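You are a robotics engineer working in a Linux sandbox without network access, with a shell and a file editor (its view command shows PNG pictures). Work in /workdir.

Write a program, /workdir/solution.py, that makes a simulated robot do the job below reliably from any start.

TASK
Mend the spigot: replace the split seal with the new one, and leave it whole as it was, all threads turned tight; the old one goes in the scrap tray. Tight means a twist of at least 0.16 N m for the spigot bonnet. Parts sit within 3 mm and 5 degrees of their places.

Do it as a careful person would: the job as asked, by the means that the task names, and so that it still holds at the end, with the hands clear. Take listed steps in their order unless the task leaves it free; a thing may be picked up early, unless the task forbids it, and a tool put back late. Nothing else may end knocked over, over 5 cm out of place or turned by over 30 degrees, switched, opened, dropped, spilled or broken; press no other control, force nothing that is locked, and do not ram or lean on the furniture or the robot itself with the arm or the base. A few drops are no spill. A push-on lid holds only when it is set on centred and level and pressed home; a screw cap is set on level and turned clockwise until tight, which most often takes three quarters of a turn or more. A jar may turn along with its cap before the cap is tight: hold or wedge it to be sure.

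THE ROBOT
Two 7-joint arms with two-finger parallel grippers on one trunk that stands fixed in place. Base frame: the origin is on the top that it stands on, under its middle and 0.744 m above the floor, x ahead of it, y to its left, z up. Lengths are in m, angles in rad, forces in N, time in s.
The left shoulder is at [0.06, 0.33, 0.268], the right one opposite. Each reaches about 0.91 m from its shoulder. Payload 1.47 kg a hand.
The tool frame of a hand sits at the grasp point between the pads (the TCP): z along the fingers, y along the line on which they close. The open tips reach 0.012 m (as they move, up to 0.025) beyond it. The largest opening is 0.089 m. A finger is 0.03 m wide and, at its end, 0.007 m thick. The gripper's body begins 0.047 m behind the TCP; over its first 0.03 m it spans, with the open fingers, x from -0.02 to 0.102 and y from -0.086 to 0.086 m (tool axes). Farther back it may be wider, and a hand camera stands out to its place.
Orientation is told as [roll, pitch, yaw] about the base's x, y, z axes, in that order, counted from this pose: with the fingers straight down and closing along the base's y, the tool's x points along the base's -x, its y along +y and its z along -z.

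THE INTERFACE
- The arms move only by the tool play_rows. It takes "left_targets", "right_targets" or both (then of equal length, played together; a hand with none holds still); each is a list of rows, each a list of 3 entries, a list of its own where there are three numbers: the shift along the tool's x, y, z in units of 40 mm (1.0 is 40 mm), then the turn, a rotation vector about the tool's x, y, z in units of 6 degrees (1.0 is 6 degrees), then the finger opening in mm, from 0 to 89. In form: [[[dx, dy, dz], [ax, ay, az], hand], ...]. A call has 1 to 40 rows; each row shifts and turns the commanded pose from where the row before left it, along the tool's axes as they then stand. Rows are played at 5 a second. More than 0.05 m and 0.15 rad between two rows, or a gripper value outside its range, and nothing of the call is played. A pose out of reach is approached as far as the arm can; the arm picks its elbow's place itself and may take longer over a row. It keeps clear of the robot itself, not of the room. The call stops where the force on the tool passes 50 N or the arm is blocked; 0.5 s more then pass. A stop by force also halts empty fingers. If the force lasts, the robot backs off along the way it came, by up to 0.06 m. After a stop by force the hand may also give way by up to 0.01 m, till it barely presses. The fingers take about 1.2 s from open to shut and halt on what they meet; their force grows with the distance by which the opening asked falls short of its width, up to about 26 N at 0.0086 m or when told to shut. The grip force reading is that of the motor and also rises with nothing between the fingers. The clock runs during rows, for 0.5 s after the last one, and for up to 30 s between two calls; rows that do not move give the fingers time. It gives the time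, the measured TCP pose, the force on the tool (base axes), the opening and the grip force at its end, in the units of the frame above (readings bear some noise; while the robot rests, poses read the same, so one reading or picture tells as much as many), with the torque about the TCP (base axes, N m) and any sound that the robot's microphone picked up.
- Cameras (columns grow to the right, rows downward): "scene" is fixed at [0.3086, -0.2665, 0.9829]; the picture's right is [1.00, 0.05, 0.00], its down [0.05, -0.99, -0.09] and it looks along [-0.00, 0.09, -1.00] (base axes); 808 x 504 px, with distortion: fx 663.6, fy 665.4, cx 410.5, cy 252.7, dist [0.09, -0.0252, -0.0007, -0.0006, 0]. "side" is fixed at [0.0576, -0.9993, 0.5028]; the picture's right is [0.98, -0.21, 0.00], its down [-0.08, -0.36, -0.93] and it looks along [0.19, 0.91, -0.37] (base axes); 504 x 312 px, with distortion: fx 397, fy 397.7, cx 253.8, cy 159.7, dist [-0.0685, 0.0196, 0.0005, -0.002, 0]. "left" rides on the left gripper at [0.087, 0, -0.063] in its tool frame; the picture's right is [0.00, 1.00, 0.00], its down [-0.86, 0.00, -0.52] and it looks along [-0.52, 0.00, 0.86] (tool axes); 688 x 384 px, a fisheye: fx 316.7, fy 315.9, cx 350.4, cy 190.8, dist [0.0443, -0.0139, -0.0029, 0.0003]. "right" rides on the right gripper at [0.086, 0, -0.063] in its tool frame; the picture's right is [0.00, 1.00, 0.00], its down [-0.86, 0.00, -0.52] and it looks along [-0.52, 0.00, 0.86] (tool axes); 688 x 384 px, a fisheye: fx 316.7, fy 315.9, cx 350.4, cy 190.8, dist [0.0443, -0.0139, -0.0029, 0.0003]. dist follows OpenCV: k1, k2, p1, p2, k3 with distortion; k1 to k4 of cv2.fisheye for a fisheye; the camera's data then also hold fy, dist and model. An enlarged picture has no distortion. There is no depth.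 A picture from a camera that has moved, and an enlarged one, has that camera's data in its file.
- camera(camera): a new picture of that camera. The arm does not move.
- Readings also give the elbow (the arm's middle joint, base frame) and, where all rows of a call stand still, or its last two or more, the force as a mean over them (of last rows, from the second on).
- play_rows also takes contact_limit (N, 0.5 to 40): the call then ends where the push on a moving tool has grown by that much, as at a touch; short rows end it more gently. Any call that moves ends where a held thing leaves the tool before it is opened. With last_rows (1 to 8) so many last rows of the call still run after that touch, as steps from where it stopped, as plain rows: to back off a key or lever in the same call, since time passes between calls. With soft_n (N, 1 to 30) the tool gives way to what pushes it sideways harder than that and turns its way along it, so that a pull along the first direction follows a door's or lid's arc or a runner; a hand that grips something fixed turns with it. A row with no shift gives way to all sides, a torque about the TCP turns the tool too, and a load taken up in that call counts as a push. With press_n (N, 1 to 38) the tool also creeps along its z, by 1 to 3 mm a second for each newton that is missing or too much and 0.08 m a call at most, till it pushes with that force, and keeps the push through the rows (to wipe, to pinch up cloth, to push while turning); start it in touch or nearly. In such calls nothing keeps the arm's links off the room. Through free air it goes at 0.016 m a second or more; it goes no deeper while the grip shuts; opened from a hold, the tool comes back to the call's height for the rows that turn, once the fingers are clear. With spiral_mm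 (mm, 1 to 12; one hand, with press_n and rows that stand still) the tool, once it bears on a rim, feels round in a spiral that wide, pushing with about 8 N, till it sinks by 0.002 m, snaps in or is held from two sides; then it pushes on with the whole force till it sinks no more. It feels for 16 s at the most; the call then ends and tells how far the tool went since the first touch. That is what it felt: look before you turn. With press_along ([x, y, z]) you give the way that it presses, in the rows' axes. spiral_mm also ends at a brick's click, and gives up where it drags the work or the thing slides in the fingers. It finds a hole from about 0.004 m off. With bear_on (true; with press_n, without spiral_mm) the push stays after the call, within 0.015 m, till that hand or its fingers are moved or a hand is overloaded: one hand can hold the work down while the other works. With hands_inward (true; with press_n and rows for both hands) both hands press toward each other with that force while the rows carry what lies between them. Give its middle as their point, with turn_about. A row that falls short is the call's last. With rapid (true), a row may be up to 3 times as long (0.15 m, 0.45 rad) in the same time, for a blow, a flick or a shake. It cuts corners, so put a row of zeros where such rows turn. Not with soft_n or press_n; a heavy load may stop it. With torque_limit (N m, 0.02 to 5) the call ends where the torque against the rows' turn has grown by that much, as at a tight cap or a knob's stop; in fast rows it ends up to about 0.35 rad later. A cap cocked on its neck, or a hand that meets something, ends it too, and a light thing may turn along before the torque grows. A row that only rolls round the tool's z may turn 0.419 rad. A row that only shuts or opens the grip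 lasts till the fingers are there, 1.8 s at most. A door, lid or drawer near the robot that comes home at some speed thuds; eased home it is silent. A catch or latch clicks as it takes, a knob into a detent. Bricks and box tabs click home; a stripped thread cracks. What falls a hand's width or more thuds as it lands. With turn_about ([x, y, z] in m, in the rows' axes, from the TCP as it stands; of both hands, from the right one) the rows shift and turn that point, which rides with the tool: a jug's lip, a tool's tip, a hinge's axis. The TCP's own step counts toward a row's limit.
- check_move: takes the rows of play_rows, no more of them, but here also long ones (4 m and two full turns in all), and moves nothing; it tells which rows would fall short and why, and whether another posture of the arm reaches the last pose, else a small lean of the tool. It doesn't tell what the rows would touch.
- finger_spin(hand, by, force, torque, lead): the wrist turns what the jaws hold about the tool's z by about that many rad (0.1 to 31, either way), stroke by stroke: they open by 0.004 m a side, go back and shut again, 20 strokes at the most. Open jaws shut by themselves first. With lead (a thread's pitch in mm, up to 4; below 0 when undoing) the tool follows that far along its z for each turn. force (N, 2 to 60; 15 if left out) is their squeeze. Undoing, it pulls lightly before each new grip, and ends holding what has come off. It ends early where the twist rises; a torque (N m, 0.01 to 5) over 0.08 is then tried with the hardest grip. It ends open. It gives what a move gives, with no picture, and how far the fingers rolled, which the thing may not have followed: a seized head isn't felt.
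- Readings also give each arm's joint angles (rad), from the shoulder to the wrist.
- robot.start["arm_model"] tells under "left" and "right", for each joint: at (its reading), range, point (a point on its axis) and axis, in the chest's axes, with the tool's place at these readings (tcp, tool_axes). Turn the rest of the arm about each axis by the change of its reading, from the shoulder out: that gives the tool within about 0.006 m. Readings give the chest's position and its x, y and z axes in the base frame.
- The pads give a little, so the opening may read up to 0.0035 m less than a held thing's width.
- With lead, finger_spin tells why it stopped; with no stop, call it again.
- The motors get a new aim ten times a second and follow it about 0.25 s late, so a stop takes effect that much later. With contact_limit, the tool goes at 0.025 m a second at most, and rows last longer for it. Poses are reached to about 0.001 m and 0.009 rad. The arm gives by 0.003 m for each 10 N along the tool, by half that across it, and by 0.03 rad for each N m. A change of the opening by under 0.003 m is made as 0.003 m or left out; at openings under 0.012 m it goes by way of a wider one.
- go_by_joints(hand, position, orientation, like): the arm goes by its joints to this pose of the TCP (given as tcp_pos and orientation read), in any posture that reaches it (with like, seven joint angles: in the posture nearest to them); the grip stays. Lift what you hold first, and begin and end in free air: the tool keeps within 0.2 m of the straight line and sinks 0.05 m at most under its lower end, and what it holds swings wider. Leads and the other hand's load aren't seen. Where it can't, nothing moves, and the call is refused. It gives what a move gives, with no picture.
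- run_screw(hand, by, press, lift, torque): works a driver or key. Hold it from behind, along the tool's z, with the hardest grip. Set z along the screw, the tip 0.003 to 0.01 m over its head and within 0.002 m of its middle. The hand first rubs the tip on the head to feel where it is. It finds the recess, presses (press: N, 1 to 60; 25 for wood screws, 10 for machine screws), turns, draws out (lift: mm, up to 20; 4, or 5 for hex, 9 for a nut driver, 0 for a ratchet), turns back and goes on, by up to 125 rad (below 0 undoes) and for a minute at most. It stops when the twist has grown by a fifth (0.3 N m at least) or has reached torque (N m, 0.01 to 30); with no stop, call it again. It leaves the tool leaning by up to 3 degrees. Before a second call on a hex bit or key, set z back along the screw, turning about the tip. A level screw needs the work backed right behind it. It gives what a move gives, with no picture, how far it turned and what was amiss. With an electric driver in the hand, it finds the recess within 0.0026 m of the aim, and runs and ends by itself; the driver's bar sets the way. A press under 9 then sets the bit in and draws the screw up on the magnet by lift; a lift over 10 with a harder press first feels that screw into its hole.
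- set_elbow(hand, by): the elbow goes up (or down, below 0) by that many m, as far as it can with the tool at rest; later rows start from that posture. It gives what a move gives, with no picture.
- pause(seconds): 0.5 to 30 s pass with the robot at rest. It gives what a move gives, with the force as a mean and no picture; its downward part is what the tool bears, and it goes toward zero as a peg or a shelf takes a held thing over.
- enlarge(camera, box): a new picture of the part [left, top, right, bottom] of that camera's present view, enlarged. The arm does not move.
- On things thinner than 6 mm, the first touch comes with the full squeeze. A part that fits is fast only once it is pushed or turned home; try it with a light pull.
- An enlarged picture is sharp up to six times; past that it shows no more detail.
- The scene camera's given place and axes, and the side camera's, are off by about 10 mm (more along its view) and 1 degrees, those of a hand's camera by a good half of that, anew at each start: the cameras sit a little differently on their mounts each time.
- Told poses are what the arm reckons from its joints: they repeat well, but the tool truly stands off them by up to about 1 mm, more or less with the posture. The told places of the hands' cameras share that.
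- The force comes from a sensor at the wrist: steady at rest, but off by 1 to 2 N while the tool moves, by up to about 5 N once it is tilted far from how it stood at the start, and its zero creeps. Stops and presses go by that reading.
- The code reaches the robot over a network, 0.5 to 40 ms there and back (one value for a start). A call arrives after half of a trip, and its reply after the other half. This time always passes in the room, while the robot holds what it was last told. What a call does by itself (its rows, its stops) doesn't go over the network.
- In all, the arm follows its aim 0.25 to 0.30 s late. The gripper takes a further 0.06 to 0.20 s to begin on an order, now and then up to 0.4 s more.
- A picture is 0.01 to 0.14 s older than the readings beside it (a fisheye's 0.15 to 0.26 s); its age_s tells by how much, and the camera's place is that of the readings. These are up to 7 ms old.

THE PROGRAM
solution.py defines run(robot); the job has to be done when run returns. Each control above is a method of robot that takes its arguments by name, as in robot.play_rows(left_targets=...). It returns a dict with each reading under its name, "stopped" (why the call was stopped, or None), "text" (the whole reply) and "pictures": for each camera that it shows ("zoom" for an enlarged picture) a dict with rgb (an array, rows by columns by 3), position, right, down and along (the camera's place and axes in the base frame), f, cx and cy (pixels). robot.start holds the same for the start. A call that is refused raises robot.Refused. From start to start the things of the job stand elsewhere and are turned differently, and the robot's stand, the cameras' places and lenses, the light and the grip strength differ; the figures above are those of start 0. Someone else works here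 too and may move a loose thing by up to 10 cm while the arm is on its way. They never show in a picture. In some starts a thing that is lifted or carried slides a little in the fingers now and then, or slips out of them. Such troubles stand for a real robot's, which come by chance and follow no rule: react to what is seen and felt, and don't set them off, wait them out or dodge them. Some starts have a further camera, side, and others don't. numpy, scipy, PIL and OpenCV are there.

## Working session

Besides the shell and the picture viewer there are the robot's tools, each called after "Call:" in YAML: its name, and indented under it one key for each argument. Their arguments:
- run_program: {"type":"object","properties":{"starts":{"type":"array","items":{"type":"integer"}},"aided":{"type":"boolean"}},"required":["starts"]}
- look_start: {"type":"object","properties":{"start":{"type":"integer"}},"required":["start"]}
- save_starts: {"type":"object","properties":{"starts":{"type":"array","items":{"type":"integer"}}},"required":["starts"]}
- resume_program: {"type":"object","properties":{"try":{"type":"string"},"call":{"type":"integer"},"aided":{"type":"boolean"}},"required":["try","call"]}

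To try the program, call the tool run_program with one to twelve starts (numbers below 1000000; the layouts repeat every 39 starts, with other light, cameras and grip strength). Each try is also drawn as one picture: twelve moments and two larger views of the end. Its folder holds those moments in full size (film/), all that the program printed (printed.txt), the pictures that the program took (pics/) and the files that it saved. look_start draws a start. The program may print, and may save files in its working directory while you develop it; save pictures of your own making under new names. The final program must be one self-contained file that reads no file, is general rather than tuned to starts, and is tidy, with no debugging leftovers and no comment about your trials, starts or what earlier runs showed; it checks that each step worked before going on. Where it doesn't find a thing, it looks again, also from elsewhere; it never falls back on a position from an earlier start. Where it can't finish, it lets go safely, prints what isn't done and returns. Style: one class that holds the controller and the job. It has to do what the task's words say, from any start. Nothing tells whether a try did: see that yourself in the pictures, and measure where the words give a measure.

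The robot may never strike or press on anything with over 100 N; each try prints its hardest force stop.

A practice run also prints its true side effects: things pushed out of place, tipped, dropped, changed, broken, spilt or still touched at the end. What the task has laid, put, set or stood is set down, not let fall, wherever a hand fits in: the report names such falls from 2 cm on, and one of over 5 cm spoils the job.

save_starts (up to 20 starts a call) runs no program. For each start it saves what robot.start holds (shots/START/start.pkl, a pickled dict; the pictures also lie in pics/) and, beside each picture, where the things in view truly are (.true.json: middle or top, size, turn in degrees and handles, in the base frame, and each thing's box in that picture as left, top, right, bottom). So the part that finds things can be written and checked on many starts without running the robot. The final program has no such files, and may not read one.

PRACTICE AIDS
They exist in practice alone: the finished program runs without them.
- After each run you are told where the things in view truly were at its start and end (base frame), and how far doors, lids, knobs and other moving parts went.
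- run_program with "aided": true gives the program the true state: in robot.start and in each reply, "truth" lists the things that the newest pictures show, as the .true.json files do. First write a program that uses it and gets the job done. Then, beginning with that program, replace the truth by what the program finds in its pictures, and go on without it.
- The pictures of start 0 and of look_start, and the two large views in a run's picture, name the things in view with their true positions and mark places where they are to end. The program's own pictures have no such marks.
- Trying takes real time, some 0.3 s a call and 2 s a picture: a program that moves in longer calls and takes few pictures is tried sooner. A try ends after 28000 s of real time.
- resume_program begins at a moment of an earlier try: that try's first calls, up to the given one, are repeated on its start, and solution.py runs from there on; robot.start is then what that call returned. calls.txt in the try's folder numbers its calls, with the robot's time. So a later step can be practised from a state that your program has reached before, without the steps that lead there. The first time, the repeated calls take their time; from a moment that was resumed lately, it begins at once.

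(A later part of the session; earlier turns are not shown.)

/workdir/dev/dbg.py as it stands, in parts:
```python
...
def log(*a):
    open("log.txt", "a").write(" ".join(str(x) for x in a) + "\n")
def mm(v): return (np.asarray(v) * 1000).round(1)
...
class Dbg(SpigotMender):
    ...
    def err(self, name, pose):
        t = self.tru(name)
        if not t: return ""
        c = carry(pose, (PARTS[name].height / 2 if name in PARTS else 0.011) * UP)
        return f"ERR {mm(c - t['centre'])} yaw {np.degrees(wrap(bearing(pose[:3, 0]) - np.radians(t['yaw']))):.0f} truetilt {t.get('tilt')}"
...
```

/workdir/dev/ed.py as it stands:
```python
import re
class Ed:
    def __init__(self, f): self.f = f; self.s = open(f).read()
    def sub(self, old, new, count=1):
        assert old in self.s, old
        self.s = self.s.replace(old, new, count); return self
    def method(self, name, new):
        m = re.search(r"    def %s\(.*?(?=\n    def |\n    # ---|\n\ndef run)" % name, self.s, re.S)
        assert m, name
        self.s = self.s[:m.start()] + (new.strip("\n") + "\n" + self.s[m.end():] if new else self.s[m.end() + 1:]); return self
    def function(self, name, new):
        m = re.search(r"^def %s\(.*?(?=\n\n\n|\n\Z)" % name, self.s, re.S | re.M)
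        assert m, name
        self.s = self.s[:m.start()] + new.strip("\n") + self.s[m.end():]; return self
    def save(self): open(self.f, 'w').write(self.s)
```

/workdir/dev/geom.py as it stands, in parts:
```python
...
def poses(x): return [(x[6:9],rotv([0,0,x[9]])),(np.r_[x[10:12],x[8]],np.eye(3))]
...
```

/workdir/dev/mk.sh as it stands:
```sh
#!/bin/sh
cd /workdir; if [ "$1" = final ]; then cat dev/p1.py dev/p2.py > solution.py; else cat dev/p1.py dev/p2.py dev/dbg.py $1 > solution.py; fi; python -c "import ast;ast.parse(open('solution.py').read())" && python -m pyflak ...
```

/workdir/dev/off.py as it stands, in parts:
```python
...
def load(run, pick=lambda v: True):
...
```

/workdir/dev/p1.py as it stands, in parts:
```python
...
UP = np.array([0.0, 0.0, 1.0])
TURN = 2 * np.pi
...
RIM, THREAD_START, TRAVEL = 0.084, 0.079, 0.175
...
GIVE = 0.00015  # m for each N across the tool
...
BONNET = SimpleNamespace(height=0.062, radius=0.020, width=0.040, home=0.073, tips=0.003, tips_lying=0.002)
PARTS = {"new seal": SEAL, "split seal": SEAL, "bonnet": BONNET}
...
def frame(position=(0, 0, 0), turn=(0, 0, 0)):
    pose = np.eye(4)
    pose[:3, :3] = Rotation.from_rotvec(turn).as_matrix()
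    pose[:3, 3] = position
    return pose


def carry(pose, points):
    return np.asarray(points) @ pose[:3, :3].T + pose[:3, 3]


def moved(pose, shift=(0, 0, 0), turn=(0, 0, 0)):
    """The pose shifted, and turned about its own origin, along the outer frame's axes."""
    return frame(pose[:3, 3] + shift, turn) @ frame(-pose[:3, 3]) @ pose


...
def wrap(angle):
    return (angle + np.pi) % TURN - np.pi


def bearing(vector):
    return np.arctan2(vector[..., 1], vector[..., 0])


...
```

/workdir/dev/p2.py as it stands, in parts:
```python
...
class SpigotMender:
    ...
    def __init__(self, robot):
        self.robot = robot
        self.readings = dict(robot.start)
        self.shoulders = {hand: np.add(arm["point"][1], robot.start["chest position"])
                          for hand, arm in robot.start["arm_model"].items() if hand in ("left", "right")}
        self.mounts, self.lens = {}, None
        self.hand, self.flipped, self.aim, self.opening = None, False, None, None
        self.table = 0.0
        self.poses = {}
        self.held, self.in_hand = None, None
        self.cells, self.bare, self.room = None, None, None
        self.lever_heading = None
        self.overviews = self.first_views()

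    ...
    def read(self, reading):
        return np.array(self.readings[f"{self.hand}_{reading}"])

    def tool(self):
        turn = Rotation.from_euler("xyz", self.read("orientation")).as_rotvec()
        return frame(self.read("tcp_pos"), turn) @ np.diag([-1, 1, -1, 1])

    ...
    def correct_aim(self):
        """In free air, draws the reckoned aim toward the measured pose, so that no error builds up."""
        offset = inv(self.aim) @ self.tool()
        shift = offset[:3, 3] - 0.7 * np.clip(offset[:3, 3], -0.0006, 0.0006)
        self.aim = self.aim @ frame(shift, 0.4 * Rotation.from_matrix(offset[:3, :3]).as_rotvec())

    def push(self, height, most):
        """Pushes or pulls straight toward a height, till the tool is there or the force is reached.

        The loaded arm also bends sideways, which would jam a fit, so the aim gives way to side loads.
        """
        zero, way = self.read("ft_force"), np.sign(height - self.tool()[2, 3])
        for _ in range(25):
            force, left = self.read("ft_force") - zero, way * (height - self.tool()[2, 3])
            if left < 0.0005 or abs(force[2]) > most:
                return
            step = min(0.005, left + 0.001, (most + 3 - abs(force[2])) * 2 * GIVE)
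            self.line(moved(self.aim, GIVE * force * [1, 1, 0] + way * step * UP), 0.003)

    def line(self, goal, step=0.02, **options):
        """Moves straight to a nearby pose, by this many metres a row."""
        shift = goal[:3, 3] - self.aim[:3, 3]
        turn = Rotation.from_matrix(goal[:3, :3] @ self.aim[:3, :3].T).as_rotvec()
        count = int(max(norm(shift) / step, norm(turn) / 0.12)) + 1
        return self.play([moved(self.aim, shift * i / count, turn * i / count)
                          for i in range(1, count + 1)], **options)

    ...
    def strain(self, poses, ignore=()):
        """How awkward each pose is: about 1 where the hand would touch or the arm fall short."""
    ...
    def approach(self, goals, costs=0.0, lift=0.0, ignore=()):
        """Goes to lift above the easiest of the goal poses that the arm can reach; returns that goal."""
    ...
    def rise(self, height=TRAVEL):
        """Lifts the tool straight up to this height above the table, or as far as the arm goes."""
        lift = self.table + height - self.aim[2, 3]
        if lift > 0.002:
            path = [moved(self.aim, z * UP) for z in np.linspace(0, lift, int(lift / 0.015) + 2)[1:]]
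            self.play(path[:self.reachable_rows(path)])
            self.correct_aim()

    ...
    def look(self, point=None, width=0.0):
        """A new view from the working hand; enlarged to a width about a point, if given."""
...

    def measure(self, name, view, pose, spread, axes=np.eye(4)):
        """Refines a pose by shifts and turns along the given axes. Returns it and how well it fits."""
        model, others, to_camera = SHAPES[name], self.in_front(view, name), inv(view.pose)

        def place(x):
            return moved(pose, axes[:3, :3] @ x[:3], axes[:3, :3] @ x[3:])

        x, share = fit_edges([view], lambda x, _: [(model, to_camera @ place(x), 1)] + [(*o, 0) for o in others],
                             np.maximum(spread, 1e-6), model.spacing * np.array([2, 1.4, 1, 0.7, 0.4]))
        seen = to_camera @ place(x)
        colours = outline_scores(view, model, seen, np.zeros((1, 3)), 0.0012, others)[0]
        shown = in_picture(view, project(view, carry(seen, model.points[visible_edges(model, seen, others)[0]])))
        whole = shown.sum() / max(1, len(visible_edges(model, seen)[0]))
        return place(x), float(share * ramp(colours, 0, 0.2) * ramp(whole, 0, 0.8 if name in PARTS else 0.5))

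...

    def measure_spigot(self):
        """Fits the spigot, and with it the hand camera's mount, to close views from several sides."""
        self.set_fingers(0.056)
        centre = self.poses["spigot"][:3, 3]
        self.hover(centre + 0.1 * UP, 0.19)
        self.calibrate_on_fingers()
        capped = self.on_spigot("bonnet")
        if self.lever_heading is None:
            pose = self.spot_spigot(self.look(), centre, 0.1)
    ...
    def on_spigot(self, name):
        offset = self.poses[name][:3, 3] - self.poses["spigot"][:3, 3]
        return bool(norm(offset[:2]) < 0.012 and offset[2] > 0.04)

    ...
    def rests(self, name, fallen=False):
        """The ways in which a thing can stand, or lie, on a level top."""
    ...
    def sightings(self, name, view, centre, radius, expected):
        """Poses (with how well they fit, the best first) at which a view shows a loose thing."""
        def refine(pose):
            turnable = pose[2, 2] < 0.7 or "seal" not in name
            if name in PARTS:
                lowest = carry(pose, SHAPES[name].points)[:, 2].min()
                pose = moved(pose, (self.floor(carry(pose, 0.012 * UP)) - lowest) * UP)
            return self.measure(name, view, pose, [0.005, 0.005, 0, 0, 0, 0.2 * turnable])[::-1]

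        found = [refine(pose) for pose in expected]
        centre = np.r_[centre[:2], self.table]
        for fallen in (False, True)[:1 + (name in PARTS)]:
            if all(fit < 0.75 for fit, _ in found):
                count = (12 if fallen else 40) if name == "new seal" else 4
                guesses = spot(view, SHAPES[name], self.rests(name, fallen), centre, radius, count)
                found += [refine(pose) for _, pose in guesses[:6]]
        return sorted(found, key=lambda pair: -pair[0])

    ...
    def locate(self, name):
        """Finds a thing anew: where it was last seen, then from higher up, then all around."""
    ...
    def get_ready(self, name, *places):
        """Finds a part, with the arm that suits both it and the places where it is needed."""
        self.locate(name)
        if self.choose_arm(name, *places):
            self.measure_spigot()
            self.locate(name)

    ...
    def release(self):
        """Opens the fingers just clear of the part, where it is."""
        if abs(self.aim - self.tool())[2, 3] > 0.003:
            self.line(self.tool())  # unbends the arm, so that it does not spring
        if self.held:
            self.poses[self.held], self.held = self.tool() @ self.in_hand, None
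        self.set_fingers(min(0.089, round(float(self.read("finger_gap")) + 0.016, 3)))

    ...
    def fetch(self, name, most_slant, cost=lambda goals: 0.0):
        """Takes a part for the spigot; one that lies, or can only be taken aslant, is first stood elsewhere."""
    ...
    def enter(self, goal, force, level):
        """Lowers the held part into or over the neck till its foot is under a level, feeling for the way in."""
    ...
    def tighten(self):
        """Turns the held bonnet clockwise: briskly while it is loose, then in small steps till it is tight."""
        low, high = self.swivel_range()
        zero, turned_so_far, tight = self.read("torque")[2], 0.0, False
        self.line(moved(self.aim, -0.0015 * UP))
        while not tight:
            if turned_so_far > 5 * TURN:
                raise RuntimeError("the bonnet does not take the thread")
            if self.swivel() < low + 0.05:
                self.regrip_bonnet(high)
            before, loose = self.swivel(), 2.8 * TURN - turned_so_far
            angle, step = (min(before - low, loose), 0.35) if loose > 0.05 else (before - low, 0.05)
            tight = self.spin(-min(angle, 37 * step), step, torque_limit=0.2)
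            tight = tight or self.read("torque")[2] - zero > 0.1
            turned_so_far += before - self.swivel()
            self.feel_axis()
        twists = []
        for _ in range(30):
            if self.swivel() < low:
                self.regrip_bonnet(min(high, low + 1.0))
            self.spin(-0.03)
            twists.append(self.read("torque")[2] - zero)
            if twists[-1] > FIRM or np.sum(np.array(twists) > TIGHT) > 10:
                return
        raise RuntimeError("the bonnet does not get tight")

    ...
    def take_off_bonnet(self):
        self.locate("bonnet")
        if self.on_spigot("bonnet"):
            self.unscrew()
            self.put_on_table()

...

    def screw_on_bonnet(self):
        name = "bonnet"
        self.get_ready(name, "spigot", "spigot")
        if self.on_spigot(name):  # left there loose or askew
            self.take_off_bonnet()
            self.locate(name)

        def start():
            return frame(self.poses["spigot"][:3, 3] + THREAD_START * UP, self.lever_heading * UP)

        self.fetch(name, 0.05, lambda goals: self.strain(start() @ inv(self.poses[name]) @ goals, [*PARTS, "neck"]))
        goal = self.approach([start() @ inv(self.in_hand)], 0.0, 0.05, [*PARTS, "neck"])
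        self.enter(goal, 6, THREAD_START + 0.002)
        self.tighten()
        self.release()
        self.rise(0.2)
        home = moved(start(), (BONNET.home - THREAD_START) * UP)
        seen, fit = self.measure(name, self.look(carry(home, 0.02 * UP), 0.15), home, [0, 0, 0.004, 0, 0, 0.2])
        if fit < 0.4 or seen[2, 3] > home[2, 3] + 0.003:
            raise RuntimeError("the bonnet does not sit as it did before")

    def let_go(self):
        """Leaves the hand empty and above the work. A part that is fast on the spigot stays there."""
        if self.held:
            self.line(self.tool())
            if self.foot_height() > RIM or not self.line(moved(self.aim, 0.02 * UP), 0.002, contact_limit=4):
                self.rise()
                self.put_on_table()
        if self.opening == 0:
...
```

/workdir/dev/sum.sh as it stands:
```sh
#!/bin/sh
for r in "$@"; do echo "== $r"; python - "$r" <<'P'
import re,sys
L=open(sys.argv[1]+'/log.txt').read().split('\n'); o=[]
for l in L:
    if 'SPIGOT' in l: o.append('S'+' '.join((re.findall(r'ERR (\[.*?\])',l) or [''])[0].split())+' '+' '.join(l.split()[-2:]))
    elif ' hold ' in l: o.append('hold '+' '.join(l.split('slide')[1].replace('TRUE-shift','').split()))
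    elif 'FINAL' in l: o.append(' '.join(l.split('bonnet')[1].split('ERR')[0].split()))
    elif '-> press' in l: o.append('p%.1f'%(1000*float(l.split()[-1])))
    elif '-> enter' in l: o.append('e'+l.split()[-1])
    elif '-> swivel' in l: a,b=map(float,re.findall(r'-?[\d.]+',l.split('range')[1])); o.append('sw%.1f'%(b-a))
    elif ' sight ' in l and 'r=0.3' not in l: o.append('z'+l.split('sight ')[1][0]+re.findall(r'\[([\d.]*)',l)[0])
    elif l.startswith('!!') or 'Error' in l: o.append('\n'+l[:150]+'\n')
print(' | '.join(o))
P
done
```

```bash
cd /workdir && cat > tmp/t10.py <<'E'
exec(open('/workdir/dev/off.py').read())
for run in sys.argv[1:]:
    for m, view, v in load(run, lambda v: not v['pic'].get('model') and v['n']>100 and not v['held'] and (not v.get('asks') or v['asks'][0][0]=='bonnet')):
        t=v['truth'].get('spigot bonnet')
        if not t: continue
        home=frame(np.array(t['centre'])-0.031*UP,np.radians(t['yaw']+90)*UP); on=t['centre'][2]>0.08
        if on: home[:2,3]=m.poses['spigot'][:2,3]
        else: home[2,3]=m.table
        r=[m.measure('bonnet',view,moved(home,turn=a*UP),[0.001,0.001,0.004,0,0,0.2] if on else [.005,.005,0,0,0,.2]) for a in np.arange(12)*TURN/12]
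        print(run[5:],v['n'],on,' '.join(f"{np.degrees(wrap(bearing(p[:3,0])-bearing(home[:3,0]))):.0f}:{f:.2f}" for p,f in r))
E
python tmp/t10.py runs/023* runs/021*
```

```text
023_start0 165 False 0:0.87 30:0.64 58:0.66 92:0.58 113:0.61 157:0.61 -179:0.70 -147:0.64 -121:0.64 -88:0.59 -58:0.62 -30:0.58
023_start0 169 False -0:0.98 30:0.61 56:0.50 90:0.49 121:0.60 150:0.60 178:0.67 -144:0.64 -124:0.63 -93:0.50 -58:0.50 -7:0.83
023_start0 217 True -1:0.95 21:0.66 54:0.56 87:0.27 122:0.55 154:0.56 178:0.70 -146:0.62 -122:0.62 -102:0.55 -56:0.40 -21:0.55
023_start1 166 False 0:0.90 29:0.52 61:0.53 88:0.42 122:0.45 144:0.51 179:0.47 -144:0.54 -120:0.60 -96:0.48 -65:0.44 -32:0.35
023_start1 170 False 1:0.84 15:0.64 62:0.55 85:0.42 135:0.59 146:0.58 180:0.65 -153:0.60 -133:0.58 -90:0.39 -64:0.56 -20:0.59
023_start1 221 True 1:0.90 24:0.62 58:0.48 80:0.53 131:0.45 146:0.52 180:0.67 -145:0.57 -124:0.57 -89:0.37 -57:0.54 -0:0.89
023_start2 160 False 0:0.90 32:0.65 60:0.61 85:0.52 123:0.59 145:0.57 -178:0.66 -150:0.67 -122:0.64 -87:0.57 -63:0.61 -30:0.58
023_start2 164 False 0:0.98 32:0.59 55:0.56 90:0.32 123:0.62 158:0.63 178:0.71 -143:0.64 -123:0.62 -92:0.40 -58:0.53 -3:0.89
023_start2 219 True 0:0.93 33:0.61 61:0.64 88:0.50 122:0.31 150:0.55 -178:0.64 -144:0.75 -121:0.73 -89:0.42 -63:0.48 -30:0.30
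023_start4 171 False -1:0.97 20:0.60 60:0.47 95:0.54 118:0.61 151:0.61 176:0.71 -152:0.52 -123:0.59 -91:0.46 -52:0.56 -27:0.63
023_start4 175 False -1:0.91 2:0.88 58:0.52 91:0.50 123:0.58 143:0.58 -178:0.63 -156:0.57 -123:0.60 -87:0.43 -55:0.54 -35:0.56
023_start4 327 True -0:0.95 22:0.56 65:0.34 93:0.39 121:0.61 152:0.61 180:0.72 -145:0.58 -123:0.57 -96:0.31 -59:0.61 -23:0.62
021_start16 298 False 1:0.92 25:0.63 57:0.55 81:0.54 125:0.49 147:0.57 180:0.74 -153:0.62 -124:0.58 -89:0.43 -57:0.56 -1:0.87
021_start16 348 False 0:0.85 27:0.55 58:0.49 82:0.45 126:0.44 147:0.52 -179:0.66 -148:0.49 -128:0.60 -89:0.38 -56:0.51 -2:0.80
021_start16 455 True -0:0.90 32:0.56 58:0.52 93:0.44 120:0.32 152:0.49 -178:0.62 -147:0.60 -122:0.58 -104:0.54 -57:0.30 -1:0.88
021_start17 170 False -1:0.97 25:0.60 58:0.50 92:0.49 118:0.62 145:0.62 178:0.67 -154:0.59 -123:0.59 -88:0.42 -55:0.54 -31:0.60
021_start17 217 True -0:0.94 18:0.66 53:0.59 91:0.22 122:0.58 159:0.53 180:0.73 -143:0.58 -122:0.63 -93:0.29 -55:0.34 -18:0.59
```

```bash
cd /workdir && cat > tmp/e.py <<'E'
import sys; sys.path.insert(0,'dev')
from ed import Ed
e=Ed('dev/p2.py')
e.sub('if all(fit < 0.75 for fit, _ in found):', 'if all(fit < 0.8 for fit, _ in found):')
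e.sub('''        """In free air, draws the reckoned aim toward the measured pose, so that no error builds up."""
''', '''        """In free air, notes the force's zero and draws the reckoned aim toward the measured pose."""
        self.zero_force = self.read("ft_force")
''')
e.sub('''        self.table = 0.0
''', '''        self.zero_force, self.table = np.zeros(3), 0.0
''')
e.sub('''        zero, way = self.read("ft_force"), np.sign(height - self.tool()[2, 3])
        for _ in range(25):
            force, left = self.read("ft_force") - zero, way * (height - self.tool()[2, 3])
            if left < 0.0005 or abs(force[2]) > most:
                return
            step = min(0.005, left + 0.001, (most + 3 - abs(force[2])) * 2 * GIVE)
''', '''        way = np.sign(height - self.tool()[2, 3])
        for _ in range(25):
            force, left = self.read("ft_force") - self.zero_force, way * (height - self.tool()[2, 3])
            spare = most + way * force[2]
            if left < 0.0005 or spare < 0:
                return
            step = min(0.005, left + 0.001, (spare + 3) * 2 * GIVE)
''')
e.sub('''        self.line(moved(self.aim, -0.0015 * UP))
        while not tight''', '''        self.push(self.aim[2, 3] - 0.006, 3)
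        while not tight''')
e.method('screw_on_bonnet', '''
    def screw_on_bonnet(self):
        name = "bonnet"
        self.get_ready(name, "spigot", "spigot")
        if self.on_spigot(name):  # left there loose or askew
            self.take_off_bonnet()
            self.locate(name)

        def start():
            """The thread takes whole turns after a short lead-in, so the lever ends as it is set on."""
            return frame(self.poses["spigot"][:3, 3] + THREAD_START * UP, (self.lever_heading + 0.03) * UP)

        self.fetch(name, 0.05, lambda goals: self.strain(start() @ inv(self.poses[name]) @ goals, [*PARTS, "neck"]))
        self.enter(self.approach([start() @ inv(self.in_hand)], 0.0, 0.05, [*PARTS, "neck"]), 6, THREAD_START + 0.002)
        self.tighten()
        self.release()
        self.rise(0.2)
        self.check_bonnet()

    def check_bonnet(self):
        home = frame(self.poses["spigot"][:3, 3] + BONNET.home * UP, self.lever_heading * UP)
        view = self.look(carry(home, 0.02 * UP), 0.15)
        seen, fit = max((self.measure("bonnet", view, home @ turn, [0, 0, 0.004, 0, 0, 0.2])
                         for turn in self.rests("bonnet")), key=lambda pair: pair[1])
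        error = inv(home) @ seen
        if fit < 0.5 or error[2, 3] > 0.003 or abs(bearing(error[:3, 0])) > np.radians(5):
            raise RuntimeError("the bonnet does not sit as it did before")
''')
e.save()
e=Ed('dev/dbg.py')
i=e.s.index('    def measure(self'); j=e.s.index('    def measure_spigot')
e.s=e.s[:i]+'''    def measure(self, *a):
        out = super().measure(*a); self.fits.append(out); return out
    fits = []
    def check_bonnet(self):
        self.fits = []
        try: super().check_bonnet()
        finally:
            out = max(self.fits, key=lambda p: p[1])
            log(f"   #{self.n} FINAL bonnet dz", mm(out[0][2, 3] - self.table - BONNET.home), "dyaw", np.degrees(wrap(bearing(out[0][:3, 0]) - self.lever_heading)).round(1), "fit", round(out[1], 2), self.err("bonnet", out[0]))
'''+e.s[j:]
e.save()
E
python tmp/e.py; dev/mk.sh; grep -A12 "seat_new_seal" runs/023_start1/log.txt | grep sight | cut -c1-200
```

```text
1416 solution.py
   #116 sight new seal r=0.3 [0.55, 0.54, 0.31, 0.3] [ 574.1 -660.3    0. ] tilt 0 ERR [0.1 0.7 0.5] yaw -75 truetilt 0 1.5s
   #117 sight new seal r=0.04 [0.78] [ 573.8 -661.     0. ] tilt 0 ERR [-0.2 -0.   0.5] yaw -75 truetilt 0 0.0s
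   #121 sight new seal r=0.04 [0.02, 0.0, 0.0, 0.0] [ 584.8 -682.     9.5] tilt 86 ERR [-38.3  -7.  -10. ] yaw -91 truetilt 0 0.4s
   #126 sight new seal r=0.3 [0.49, 0.31, 0.29, 0.29] [ 644.7 -678.9    0. ] tilt 0 ERR [0.7 1.1 0.5] yaw -77 truetilt 0 1.6s
   #127 sight new seal r=0.04 [0.8] [ 644.4 -679.5    0. ] tilt 0 ERR [0.4 0.5 0.5] yaw -77 truetilt 0 0.0s
   #130 sight new seal r=0.04 [0.9] [ 644.3 -680.4    0. ] tilt 0 ERR [ 0.3 -0.4  0.5] yaw -77 truetilt 0 0.0s
```

Call:
run_program:
  starts: [5,6,7,9,10,11]
  aided: true

```text
start 5: the program ran to its end; ended at 435 s after 298 calls; force stops 0; side effects: none; picture: runs/024_start5/film.png
truly, at the start (base frame, m): new seal middle [0.177, -0.435, 0.012], turned -20.0 degrees; spigot bonnet middle [0.206, -0.263, 0.093], turned -96.0 degrees; scrap tray top [0.304, -0.104, -0.006], turned 112.0 degrees; pump plunger middle [0.482, 0.086, 0.042], turned -96.0 degrees; portion ring middle [0.404, 0.009, -0.003], turned -96.0 degrees; collar nut middle [0.382, 0.091, 0.002], turned -96.0 degrees; scrap tray middle [0.304, -0.104, 0.001], turned -68.0 degrees; pump head middle [0.28, 0.082, 0.005], turned -6.0 degrees; syrup server middle [0.405, 0.22, 0.04], turned -96.0 degrees; leaflet middle [0.571, -0.282, 0.123], turned -108.0 degrees; valve ball middle [0.278, 0.212, 0.003], turned -96.0 degrees; ball rest middle [0.28, 0.232, -0.006], turned -96.0 degrees; valve ball middle [0.282, 0.252, 0.003], turned -96.0 degrees; leaflet middle [0.692, 0.191, 0.123], turned -96.0 degrees
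truly, at the end (base frame, m): new seal middle [0.206, -0.263, 0.07], turned -12.0 degrees; spigot bonnet middle [0.206, -0.263, 0.093], turned -96.0 degrees; split seal middle [0.305, -0.104, 0.016], turned -89.0 degrees; scrap tray top [0.304, -0.104, -0.006], turned 112.0 degrees; scrap tray middle [0.304, -0.104, 0.001], turned -68.0 degrees; portion ring middle [0.404, 0.009, -0.003], turned -96.0 degrees; pump head middle [0.28, 0.082, 0.005], turned -6.0 degrees; collar nut middle [0.382, 0.091, 0.002], turned -96.0 degrees; pump plunger middle [0.482, 0.086, 0.042], turned -96.0 degrees; leaflet middle [0.571, -0.282, 0.123], turned -108.0 degrees; syrup server middle [0.405, 0.22, 0.04], turned -96.0 degrees; valve ball middle [0.278, 0.212, 0.003], turned -96.0 degrees; ball rest middle [0.28, 0.232, -0.006], turned -96.0 degrees
Trouble: the hand has no room to turn
The spigot is mended.

start 6: the program ran to its end; ended at 475 s after 321 calls; force stops 0; side effects: none; picture: runs/024_start6/film.png
truly, at the start (base frame, m): new seal middle [0.333, -0.341, 0.014], turned 120.0 degrees; spigot bonnet middle [0.201, -0.242, 0.096], turned -86.0 degrees; scrap tray top [0.129, -0.114, -0.004], turned 126.0 degrees; leaflet middle [0.47, -0.203, 0.125], turned -92.0 degrees; portion ring middle [0.353, 0.058, -0.001], turned -86.0 degrees; pump plunger middle [0.417, 0.147, 0.044], turned -86.0 degrees; collar nut middle [0.318, 0.136, 0.004], turned -86.0 degrees; pump head middle [0.219, 0.11, 0.007], turned 4.0 degrees; scrap tray middle [0.129, -0.114, 0.003], turned -54.0 degrees
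truly, at the end (base frame, m): new seal middle [0.202, -0.243, 0.072], turned 115.0 degrees; spigot bonnet middle [0.201, -0.242, 0.096], turned -85.0 degrees; split seal middle [0.131, -0.113, 0.018], turned -84.0 degrees; scrap tray top [0.129, -0.114, -0.004], turned 126.0 degrees; scrap tray middle [0.129, -0.114, 0.003], turned -54.0 degrees; pump head middle [0.219, 0.11, 0.007], turned 4.0 degrees; portion ring middle [0.353, 0.058, -0.001], turned -86.0 degrees; leaflet middle [0.47, -0.203, 0.125], turned -92.0 degrees; collar nut middle [0.318, 0.136, 0.004], turned -86.0 degrees
Trouble: the bonnet does not pass the spigot's rim
The spigot is mended.

start 7: the program ran to its end; ended at 313 s after 220 calls; force stops 0; side effects: none; picture: runs/024_start7/film.png
truly, at the start (base frame, m): new seal middle [0.174, -0.233, 0.018], turned 88.0 degrees; spigot bonnet middle [0.246, -0.176, 0.1], turned -85.0 degrees; scrap tray top [0.271, 0.014, 0.001], turned 88.0 degrees; leaflet middle [0.517, -0.128, 0.129], turned -97.0 degrees; scrap tray middle [0.271, 0.014, 0.008], turned -92.0 degrees
truly, at the end (base frame, m): new seal middle [0.246, -0.176, 0.076], turned 96.0 degrees; spigot bonnet middle [0.246, -0.176, 0.1], turned -85.0 degrees; split seal middle [0.271, 0.012, 0.022], turned -72.0 degrees; scrap tray top [0.271, 0.013, 0.001], turned 88.0 degrees; scrap tray middle [0.271, 0.013, 0.008], turned -92.0 degrees; pump head middle [0.256, 0.176, 0.012], turned 5.0 degrees; portion ring middle [0.391, 0.127, 0.004], turned -85.0 degrees; leaflet middle [0.517, -0.128, 0.129], turned -97.0 degrees; collar nut middle [0.354, 0.204, 0.008], turned -85.0 degrees; pump plunger middle [0.453, 0.218, 0.049], turned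 -85.0 degrees; valve ball middle [0.23, 0.304, 0.01], turned -85.0 degrees; syrup server middle [0.353, 0.335, 0.047], turned -85.0 degrees; ball rest middle [0.228, 0.324, 0.001], turned -85.0 degrees; valve ball middle [0.227, 0.344, 0.01], turned -85.0 degrees
The spigot is mended.

start 9: the program ran to its end; ended at 415 s after 279 calls; force stops 0; side effects: none; picture: runs/024_start9/film.png
truly, at the start (base frame, m): new seal middle [0.233, -0.286, 0.015], turned -69.0 degrees; spigot bonnet middle [0.192, -0.144, 0.097], turned -81.0 degrees; scrap tray top [0.257, 0.045, -0.003], turned 103.0 degrees; leaflet middle [0.493, -0.083, 0.126], turned -78.0 degrees; scrap tray middle [0.257, 0.045, 0.004], turned -77.0 degrees
truly, at the end (base frame, m): new seal middle [0.192, -0.145, 0.073], turned -104.0 degrees; spigot bonnet middle [0.192, -0.144, 0.097], turned -83.0 degrees; split seal middle [0.259, 0.045, 0.019], turned -53.0 degrees; scrap tray top [0.257, 0.045, -0.003], turned 103.0 degrees; scrap tray middle [0.257, 0.045, 0.004], turned -77.0 degrees; portion ring middle [0.316, 0.168, 0.0], turned -81.0 degrees; leaflet middle [0.493, -0.083, 0.126], turned -78.0 degrees; pump head middle [0.179, 0.208, 0.008], turned 9.0 degrees; collar nut middle [0.275, 0.242, 0.005], turned -81.0 degrees; pump plunger middle [0.373, 0.262, 0.045], turned -81.0 degrees; syrup server middle [0.265, 0.372, 0.043], turned -81.0 degrees; valve ball middle [0.145, 0.334, 0.006], turned -81.0 degrees; ball rest middle [0.141, 0.354, -0.003], turned -81.0 degrees
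Trouble: the bonnet does not pass the spigot's rim
The spigot is mended.

start 10: the program ran to its end; ended at 477 s after 333 calls; force stops 0; side effects: none; picture: runs/024_start10/film.png
truly, at the start (base frame, m): new seal middle [0.233, -0.119, 0.015], turned 19.0 degrees; spigot bonnet middle [0.198, -0.212, 0.097], turned -82.0 degrees; scrap tray top [0.07, -0.124, -0.003], turned 106.0 degrees; leaflet middle [0.458, -0.165, 0.126], turned -88.0 degrees; portion ring middle [0.328, 0.098, 0.0], turned -82.0 degrees; pump plunger middle [0.386, 0.191, 0.045], turned -82.0 degrees
truly, at the end (base frame, m): spigot bonnet middle [0.198, -0.212, 0.097], turned -81.0 degrees; split seal middle [0.069, -0.125, 0.019], turned -98.0 degrees; scrap tray top [0.07, -0.124, -0.003], turned 106.0 degrees; scrap tray middle [0.07, -0.124, 0.004], turned -74.0 degrees; pump head middle [0.191, 0.14, 0.008], turned 8.0 degrees; leaflet middle [0.458, -0.165, 0.126], turned -88.0 degrees
The spigot is mended.

start 11: the program ran to its end; ended at 324 s after 221 calls; force stops 0; side effects: none; picture: runs/024_start11/film.png
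truly, at the start (base frame, m): new seal middle [0.221, -0.031, 0.017], turned 26.0 degrees; spigot bonnet middle [0.244, -0.142, 0.099], turned -79.0 degrees; scrap tray top [0.305, -0.259, 0.0], turned 15.0 degrees; leaflet middle [0.526, -0.062, 0.128], turned -91.0 degrees; scrap tray middle [0.305, -0.259, 0.007], turned -165.0 degrees; portion ring middle [0.353, 0.176, 0.003], turned -79.0 degrees
truly, at the end (base frame, m): new seal middle [0.244, -0.141, 0.075], turned 26.0 degrees; spigot bonnet middle [0.244, -0.142, 0.099], turned -78.0 degrees; split seal middle [0.308, -0.259, 0.021], turned -83.0 degrees; scrap tray top [0.305, -0.26, 0.0], turned 15.0 degrees; scrap tray middle [0.305, -0.26, 0.007], turned -165.0 degrees; leaflet middle [0.526, -0.062, 0.128], turned -91.0 degrees
The spigot is mended.
```

```bash
cd /workdir; dev/sum.sh runs/024*
```

```text
== runs/024_start10
S[ 0.4 -0.4 0.5] left False | zn0.97 | sw0.9 | p0.0 | zt0.76 | p0.1 | zt0.84 | zt0.9 | zt0.9 | zn0.8 | zn0.87 | hold -0.0 [-0.6 0.3 0.5] tilt 1 | e79.6 | p-0.1 | zb0.99 | zb0.93 | hold 0.0 [-0.3 -0.3 0.3] tilt 0 | e78.5 | sw3.2 | dz 0.5 dyaw 3.0 fit 0.92 | zt0.94
== runs/024_start11
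S[-0.6 0.7 1. ] left False | zn0.94 | sw4.8 | p-0.2 | zt0.91 | p-0.2 | zt0.82 | zt0.84 | zt0.85 | zn0.85 | zn0.88 | hold -0.0 [ 0.2 -0.1 0.1] tilt 0 | e79.0 | p0.0 | zb0.94 | zb0.93 | zb0.98 | hold -0.0 [ 0.4 -0.2 0.3] tilt 0 | e78.5 | sw4.7 | dz 0.2 dyaw 0.9 fit 0.98 | zt0.95
== runs/024_start5
S[-0.4 0.1 1. ] left False | zn0.88 | sw3.0 | p-0.0 | zt0.95 | p0.0 | zt0.89 | zt0.87 | zt0.91 | zn0.91 | zn0.85 | hold 1.6 [ 0.1 -0.1 0.4] tilt 0 | e78.1 | p0.0 | zb0.98 | zb0.96 | hold -0.0 [-0.1 0. -0.1] tilt 0 | e78.7 | 
!! swivel_range the hand has no room to turn
 | 
!! tighten the hand has no room to turn
 | 
!! screw_on_bonnet the hand has no room to turn
 | sw3.0 | zb0.94 | zb0.83 | hold -0.0 [ 0.6 -0. -0.6] tilt 0 | e78.3 | sw3.0 | dz -0.5 dyaw -1.3 fit 0.79 | zt0.9
== runs/024_start6
S[ 0.5 -0.2 0.8] left False | zn0.81 | sw3.0 | p-0.3 | zt0.85 | p0.1 | zt0.77 | zt0.79 | zt0.77 | zn0.43 | zn0.41 | zn0.51 | zn0.9 | zn0.91 | hold 0.0 [ 0.9 -0.5 -0.3] tilt 1 | e79.8 | p6.3 | p0.1 | zb0.97 | zb0.96 | hold -0.0 [ 0.6 -0. 0.5] tilt 0 | 
!! enter the bonnet does not pass the spigot's rim
 | 
!! screw_on_bonnet the bonnet does not pass the spigot's rim
 | zb0.97 | zb0.97 | hold -0.0 [0.2 0.4 0.7] tilt 0 | e78.4 | sw2.9 | dz 0.4 dyaw 1.3 fit 0.94 | zt0.76
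== runs/024_start7
S[-0.5 -0.3 0.4] left False | zn0.92 | sw4.8 | p0.3 | zt0.96 | p0.1 | zt0.95 | zt0.88 | zt0.92 | zn0.87 | zn0.9 | hold -0.0 [0.4 0.4 0.1] tilt 1 | e78.3 | p-0.2 | zb0.91 | zb0.99 | hold -0.0 [-0.1 -0.3 -0.2] tilt 0 | e78.5 | sw4.8 | dz 0.2 dyaw 0.3 fit 0.95 | zt0.96
== runs/024_start9
S[1.1 0.1 0. ] left False | zn0.8 | sw4.7 | p0.3 | zt0.95 | p-0.1 | zt0.9 | zt0.66 | zt0.66 | zn0.73 | zn0.69 | zn0.81 | hold -0.0 [-1.7 -0.5 -0.2] tilt 0 | e80.1 | p-0.1 | zb0.91 | zb0.86 | hold 0.0 [-1.6 0.1 2.3] tilt 1 | 
!! enter the bonnet does not pass the spigot's rim
 | 
!! screw_on_bonnet the bonnet does not pass the spigot's rim
 | zb0.91 | zb0.85 | hold -0.0 [-0.8 0.5 0.1] tilt 0 | e78.3 | sw4.8 | dz -0.3 dyaw -1.8 fit 0.92 | zt0.67
```

```bash
cd /workdir && grep -B8 -A10 "^!! swivel_range" runs/024_start5/log.txt | cut -c1-220; echo; grep -B25 "^!! enter" runs/024_start6/log.txt | grep -v "n=[0-9]  " | cut -c1-170; echo;  grep -B25 "^!! enter" runs/024_start9/log.txt | grep -v "n=[0-9]  "| cut -c1-170; echo; grep -A34 "^enter 4" runs/024_start6/log.txt | cut -c1-150
```

```text
enter 6
   #190 hold bonnet slide -0.0 TRUE-shift [-0.1  0.  -0.1] tilt 0
   #191 t=274.9 n=10 {'contact_limit': 6} xy=[ 205.6 -263. ] h=117.1 sw=-2.15 ln=0.00 F=[0.4, -0.6, -0.6] Tz=-0.01 gap=38.3 gf=25.9 
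   #192 t=278.5 n=19 {'contact_limit': 6} xy=[ 205.8 -263.3] h=106.3 sw=-2.15 ln=0.00 F=[0.3, -0.1, 0.5] Tz=0.0 gap=38.3 gf=25.1 STOP15 
   -> enter foot 78.7
tighten
swivel_range
   #194 check left hand would fall short: row 4.. (row 4: the arm would meet the other arm; short by 0.0 m and 0.14 rad; another posture of the arm reaches the last pose)
!! swivel_range the hand has no room to turn
!! tighten the hand has no room to turn
!! screw_on_bonnet the hand has no room to turn
   #195 t=279.6 n=3  xy=[ 205.8 -263.3] h=106.3 sw=-2.15 ln=0.00 F=[0.2, -0.5, 0.4] Tz=0.0 gap=38.3 gf=25.8 
   #196 t=280.7 n=13 {'contact_limit': 4} xy=[ 205.8 -263.3] h=106.3 sw=-2.15 ln=0.00 F=[0.2, -0.3, -0.1] Tz=0.01 gap=38.3 gf=25.4 STOP3 
   #197 t=282.2 n=3  xy=[ 205.7 -263.3] h=106.2 sw=-2.15 ln=0.00 F=[0.2, -0.4, 0.3] Tz=-0.01 gap=54.1 gf=0.1 
   #199 t=284.1 n=7  xy=[ 205.8 -263.2] h=175.4 sw=-2.15 ln=0.00 F=[0.1, -0.5, -0.1] Tz=0.0 gap=54.1 gf=0.0 
screw_on_bonnet
locate bonnet
   #201 t=291.7 n=34  xy=[ 205.3 -263.1] h=199.5 sw=1.05 ln=0.00 F=[0.1, -0.5, 0.1] Tz=0.0 gap=54.1 gf=0.0 
   -> shows_on_spigot 1.0

   #209 t=297.8 n=12  xy=[269.1 -92.4] h=175.9 sw=0.07 ln=0.01 F=[-0.1, 0.3, 0.5] Tz=-0.01 gap=38.9 gf=27.1 
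   #211 t=302.5 n=21  xy=[ 202.3 -243.2] h=157.2 sw=-1.99 ln=0.01 F=[-0.2, 0.6, 0.5] Tz=0.0 gap=38.9 gf=26.3 
enter 6
   #212 hold bonnet slide -0.0 TRUE-shift [ 0.6 -0.   0.5] tilt 0
   #213 t=305.3 n=10 {'contact_limit': 6} xy=[ 202.7 -242.6] h=118.0 sw=-2.00 ln=0.01 F=[-0.2, 0.3, 0.6] Tz=0.0 gap=38.9 gf=26.8 
   #214 t=308.7 n=20 {'contact_limit': 6} xy=[ 203.  -242.4] h=109.4 sw=-2.00 ln=0.01 F=[-0.1, 0.5, 1.4] Tz=0.02 gap=38.5 gf=26.6 STOP14 
   #216 t=310.9 n=3 {'contact_limit': 6} xy=[ 203.9 -242.9] h=118.2 sw=-2.00 ln=0.01 F=[-0.4, 0.2, 0.3] Tz=0.0 gap=38.5 gf=27.0 
   #217 t=313.4 n=20 {'contact_limit': 6} xy=[ 202.1 -242.5] h=109.8 sw=-2.00 ln=0.00 F=[-2.7, -0.1, -2.0] Tz=-0.01 gap=38.5 gf=27.4 STOP10 
   #219 t=315.7 n=3 {'contact_limit': 6} xy=[ 204.8 -240.9] h=119.2 sw=-2.00 ln=0.01 F=[-0.9, 0.1, 1.3] Tz=0.0 gap=38.9 gf=26.7 
   #220 t=318.5 n=20 {'contact_limit': 6} xy=[ 200.9 -242. ] h=110.8 sw=-1.99 ln=0.01 F=[-2.0, 2.3, 0.7] Tz=0.02 gap=39.2 gf=26.5 STOP11 
   #222 t=320.8 n=3 {'contact_limit': 6} xy=[ 201.7 -241.3] h=118.8 sw=-2.00 ln=0.01 F=[0.2, 0.3, 0.4] Tz=0.0 gap=39.2 gf=27.4 
   #223 t=323.4 n=20 {'contact_limit': 6} xy=[ 200.7 -241.9] h=111.6 sw=-2.00 ln=0.01 F=[-0.7, -2.7, -0.1] Tz=0.0 gap=39.2 gf=27.2 STOP10 
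   #225 t=325.7 n=3 {'contact_limit': 6} xy=[ 201.5 -241.6] h=118.1 sw=-2.00 ln=0.01 F=[0.0, 0.6, 0.4] Tz=0.0 gap=39.2 gf=26.7 
   #226 t=328.6 n=20 {'contact_limit': 6} xy=[ 201.2 -242.1] h=111.7 sw=-2.00 ln=0.01 F=[-0.2, 0.5, 1.1] Tz=0.01 gap=39.2 gf=26.8 STOP12 
   #228 t=330.9 n=3 {'contact_limit': 6} xy=[ 201.2 -243.2] h=118.5 sw=-2.00 ln=0.01 F=[0.3, 3.1, 0.6] Tz=0.01 gap=39.2 gf=26.5 
   #229 t=333.0 n=20 {'contact_limit': 6} xy=[ 201.4 -243.8] h=115.6 sw=-2.00 ln=0.01 F=[0.1, 1.5, 0.7] Tz=0.0 gap=39.2 gf=26.8 STOP8 
   #231 t=335.3 n=3 {'contact_limit': 6} xy=[ 201.9 -244.4] h=118.5 sw=-2.00 ln=0.00 F=[-1.2, 3.3, -0.4] Tz=0.0 gap=39.2 gf=27.1 
   #232 t=337.6 n=20 {'contact_limit': 6} xy=[ 202.7 -244.1] h=115.4 sw=-2.00 ln=0.01 F=[-0.5, 1.4, 0.6] Tz=0.0 gap=38.9 gf=27.3 STOP8 
!! enter the bonnet does not pass the spigot's rim

   #178 t=255.6 n=12  xy=[  75.6 -131.9] h=175.8 sw=-0.42 ln=0.01 F=[0.0, -0.1, -0.3] Tz=-0.02 gap=39.9 gf=27.8 
   #180 t=260.2 n=20  xy=[ 192.8 -144.3] h=156.4 sw=1.52 ln=0.02 F=[0.5, 0.2, -0.4] Tz=-0.01 gap=39.9 gf=27.3 
enter 6
   #181 hold bonnet slide 0.0 TRUE-shift [-1.6  0.1  2.3] tilt 1
   #182 t=262.9 n=10 {'contact_limit': 6} xy=[ 192.4 -143.3] h=117.3 sw=1.52 ln=0.01 F=[0.2, 0.1, -0.4] Tz=-0.01 gap=39.9 gf=27.9 
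   #183 t=266.5 n=20 {'contact_limit': 6} xy=[ 192.4 -144. ] h=108.5 sw=1.52 ln=0.01 F=[0.0, -0.1, 0.2] Tz=0.01 gap=39.9 gf=27.8 STOP15 
   #185 t=268.8 n=3 {'contact_limit': 6} xy=[ 194.7 -143.7] h=117.4 sw=1.52 ln=0.01 F=[-0.8, -0.4, 0.3] Tz=-0.02 gap=39.9 gf=27.3 
   #186 t=270.3 n=20 {'contact_limit': 6} xy=[ 194.6 -143.9] h=116.7 sw=1.52 ln=0.01 F=[-0.8, -0.3, 0.5] Tz=-0.01 gap=39.9 gf=28.0 STOP5 
   #188 t=272.7 n=3 {'contact_limit': 6} xy=[ 193.4 -142. ] h=117.3 sw=1.52 ln=0.01 F=[0.0, -0.1, -0.1] Tz=-0.01 gap=39.9 gf=28.3 
   #189 t=275.6 n=20 {'contact_limit': 6} xy=[ 193.1 -143.8] h=108.9 sw=1.52 ln=0.02 F=[-1.6, -3.0, 0.1] Tz=-0.03 gap=39.9 gf=28.1 STOP12 
   #191 t=277.9 n=3 {'contact_limit': 6} xy=[ 191.8 -141.4] h=118.2 sw=1.52 ln=0.01 F=[1.3, -0.8, 0.4] Tz=0.0 gap=39.9 gf=28.0 
   #192 t=279.7 n=20 {'contact_limit': 6} xy=[ 192.2 -142.3] h=116.9 sw=1.52 ln=0.02 F=[0.8, -0.8, 0.7] Tz=-0.01 gap=39.9 gf=27.7 STOP6 
   #194 t=282.1 n=3 {'contact_limit': 6} xy=[ 191.1 -141.9] h=117.9 sw=1.53 ln=0.01 F=[3.1, 0.4, 1.4] Tz=0.01 gap=39.9 gf=27.6 
   #195 t=283.8 n=20 {'contact_limit': 6} xy=[ 191.  -143.1] h=117.4 sw=1.53 ln=0.01 F=[1.5, -1.0, 0.7] Tz=-0.01 gap=39.9 gf=28.1 STOP6 
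   #197 t=286.1 n=3 {'contact_limit': 6} xy=[ 190.8 -144.8] h=117.5 sw=1.52 ln=0.01 F=[1.4, 2.1, 1.9] Tz=0.0 gap=39.9 gf=27.9 
   #198 t=287.8 n=20 {'contact_limit': 6} xy=[ 191.3 -145.6] h=117.5 sw=1.52 ln=0.01 F=[1.4, 0.6, 0.9] Tz=-0.01 gap=39.9 gf=28.2 STOP6 
   #200 t=290.1 n=3 {'contact_limit': 6} xy=[ 193.2 -146.1] h=117.7 sw=1.52 ln=0.01 F=[0.0, -0.3, -0.1] Tz=-0.01 gap=39.9 gf=28.2 
   #201 t=291.6 n=20 {'contact_limit': 6} xy=[ 193.3 -145.9] h=117.3 sw=1.52 ln=0.01 F=[0.2, 0.0, 0.4] Tz=-0.01 gap=39.9 gf=27.5 STOP5 
!! enter the bonnet does not pass the spigot's rim

enter 4
   #152 hold new seal slide 0.0 TRUE-shift [ 0.9 -0.5 -0.3] tilt 1
   #153 t=224.7 n=8 {'contact_limit': 6} xy=[ 200.3 -238.4] h=144.6 sw=0.02 ln=0.13 F=[0.0, 0.1, 0.4] Tz=0.0 gap=11.5 gf=27.0 
   #154 t=228.0 n=40 {'contact_limit': 4} xy=[ 200.6 -239.2] h=134.9 sw=0.02 ln=0.13 F=[0.0, 0.1, 0.7] Tz=-0.01 gap=11.5 gf=27.0 STOP14 
   -> enter foot 79.8
   #155 t=229.3 n=4  xy=[ 201.  -239.9] h=134.7 sw=0.02 ln=0.14 F=[-0.7, 3.2, 7.6] Tz=0.0 gap=11.5 gf=27.0 
   #156 t=230.7 n=4  xy=[ 201.1 -240.2] h=132.7 sw=0.02 ln=0.15 F=[-0.7, 3.4, 11.0] Tz=0.0 gap=11.5 gf=27.3 
   #157 t=232.0 n=4  xy=[ 201.4 -241.3] h=131.2 sw=0.02 ln=0.15 F=[-0.8, 3.3, 14.7] Tz=-0.02 gap=11.5 gf=26.8 
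   #158 t=233.4 n=4  xy=[ 201.5 -241.6] h=127.7 sw=0.02 ln=0.15 F=[0.1, 2.4, 16.5] Tz=-0.01 gap=11.1 gf=27.5 
   #159 t=234.7 n=4  xy=[ 201.4 -241.6] h=123.1 sw=0.02 ln=0.15 F=[0.1, 1.4, 16.3] Tz=0.0 gap=11.1 gf=27.1 
   #160 t=236.1 n=4  xy=[ 201.5 -241.6] h=121.0 sw=0.02 ln=0.16 F=[-0.9, 3.6, 21.1] Tz=0.01 gap=11.1 gf=27.1 
   #161 t=237.4 n=4  xy=[ 201.6 -242.2] h=118.4 sw=0.02 ln=0.16 F=[-1.3, 5.5, 24.5] Tz=0.0 gap=11.1 gf=26.9 
   #162 t=238.8 n=4  xy=[ 201.4 -241.3] h=116.6 sw=0.02 ln=0.17 F=[-0.9, 6.0, 27.4] Tz=-0.01 gap=11.1 gf=26.6 
   #163 t=239.9 n=3  xy=[ 201.5 -241.6] h=114.0 sw=0.02 ln=0.17 F=[-1.3, 6.9, 27.9] Tz=0.01 gap=11.1 gf=26.7 
   #164 t=241.3 n=4  xy=[ 201.4 -241.3] h=113.6 sw=0.02 ln=0.17 F=[0.1, -0.4, -1.3] Tz=-0.01 gap=11.1 gf=26.8 
   #165 t=243.0 n=3  xy=[ 201.4 -241.3] h=114.5 sw=0.02 ln=0.17 F=[-0.2, 0.2, 0.7] Tz=0.0 gap=27.4 gf=0.0 
   #167 t=244.8 n=6  xy=[ 201.8 -241.3] h=160.6 sw=0.02 ln=0.17 F=[0.3, 0.2, 0.4] Tz=-0.01 gap=27.4 gf=0.0 
press_stem 20
   #168 t=246.5 n=3  xy=[ 201.8 -241.3] h=160.5 sw=0.02 ln=0.17 F=[0.2, 0.1, 0.4] Tz=-0.01 gap=0.0 gf=20.0 
   #170 t=247.9 n=4  xy=[ 201.6 -242.1] h=160.7 sw=0.00 ln=0.01 F=[0.0, 0.2, 0.5] Tz=0.0 gap=0.0 gf=20.0 
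   #171 t=251.7 n=24 {'contact_limit': 3} xy=[ 201.7 -242.6] h=131.7 sw=0.00 ln=0.00 F=[-0.2, 0.6, 1.2] Tz=0.0 gap=0.0 gf=21.2 STOP16 
   #172 t=253.1 n=4  xy=[ 201.8 -242.9] h=131.5 sw=0.00 ln=0.01 F=[-0.2, 1.4, 7.2] Tz=0.01 gap=0.0 gf=21.0 
   #173 t=254.4 n=4  xy=[ 201.6 -243.1] h=131.4 sw=0.00 ln=0.01 F=[-1.3, 5.0, 13.8] Tz=0.03 gap=0.0 gf=21.4 
   #174 t=255.8 n=4  xy=[ 201.6 -243. ] h=131.3 sw=0.00 ln=0.01 F=[-2.0, 6.3, 17.9] Tz=0.03 gap=0.0 gf=20.5 
   #175 t=256.9 n=3  xy=[ 201.5 -243. ] h=131.2 sw=0.01 ln=0.01 F=[-1.5, 6.9, 20.6] Tz=0.04 gap=0.0 gf=20.9 
   #176 t=258.1 n=3  xy=[ 201.5 -242.3] h=131.6 sw=0.01 ln=0.01 F=[0.1, -0.2, 0.8] Tz=0.0 gap=0.0 gf=21.0 
   #178 t=259.4 n=4  xy=[ 200.8 -242.3] h=161.1 sw=0.01 ln=0.01 F=[-0.1, 0.1, 0.6] Tz=0.0 gap=0.0 gf=19.6 
   -> press_stem 0.0063
press_stem 37
   #180 t=260.6 n=3  xy=[ 201.  -242.5] h=159.9 sw=0.01 ln=0.00 F=[-0.5, 0.0, 0.4] Tz=0.0 gap=0.0 gf=20.0 
   #181 t=264.6 n=24 {'contact_limit': 3} xy=[ 201.7 -242.3] h=131.8 sw=-0.00 ln=0.00 F=[-0.4, 0.6, 1.1] Tz=0.0 gap=0.0 gf=20.8 STOP17 
   #182 t=265.9 n=4  xy=[ 201.8 -242.7] h=131.5 sw=-0.00 ln=0.00 F=[-1.3, 4.5, 8.5] Tz=0.0 gap=0.0 gf=21.2 
   #183 t=267.2 n=4  xy=[ 201.7 -242.6] h=131.4 sw=-0.00 ln=0.01 F=[-1.7, 6.7, 15.6] Tz=0.01 gap=0.0 gf=20.6 
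   #184 t=268.6 n=4  xy=[ 201.7 -242.6] h=131.3 sw=-0.00 ln=0.01 F=[-2.7, 8.5, 21.2] Tz=0.03 gap=0.0 gf=21.2 
   #185 t=269.9 n=4  xy=[ 201.6 -242.5] h=131.1 sw=-0.00 ln=0.01 F=[-2.8, 10.1, 27.8] Tz=0.04 gap=0.0 gf=21.2 
```

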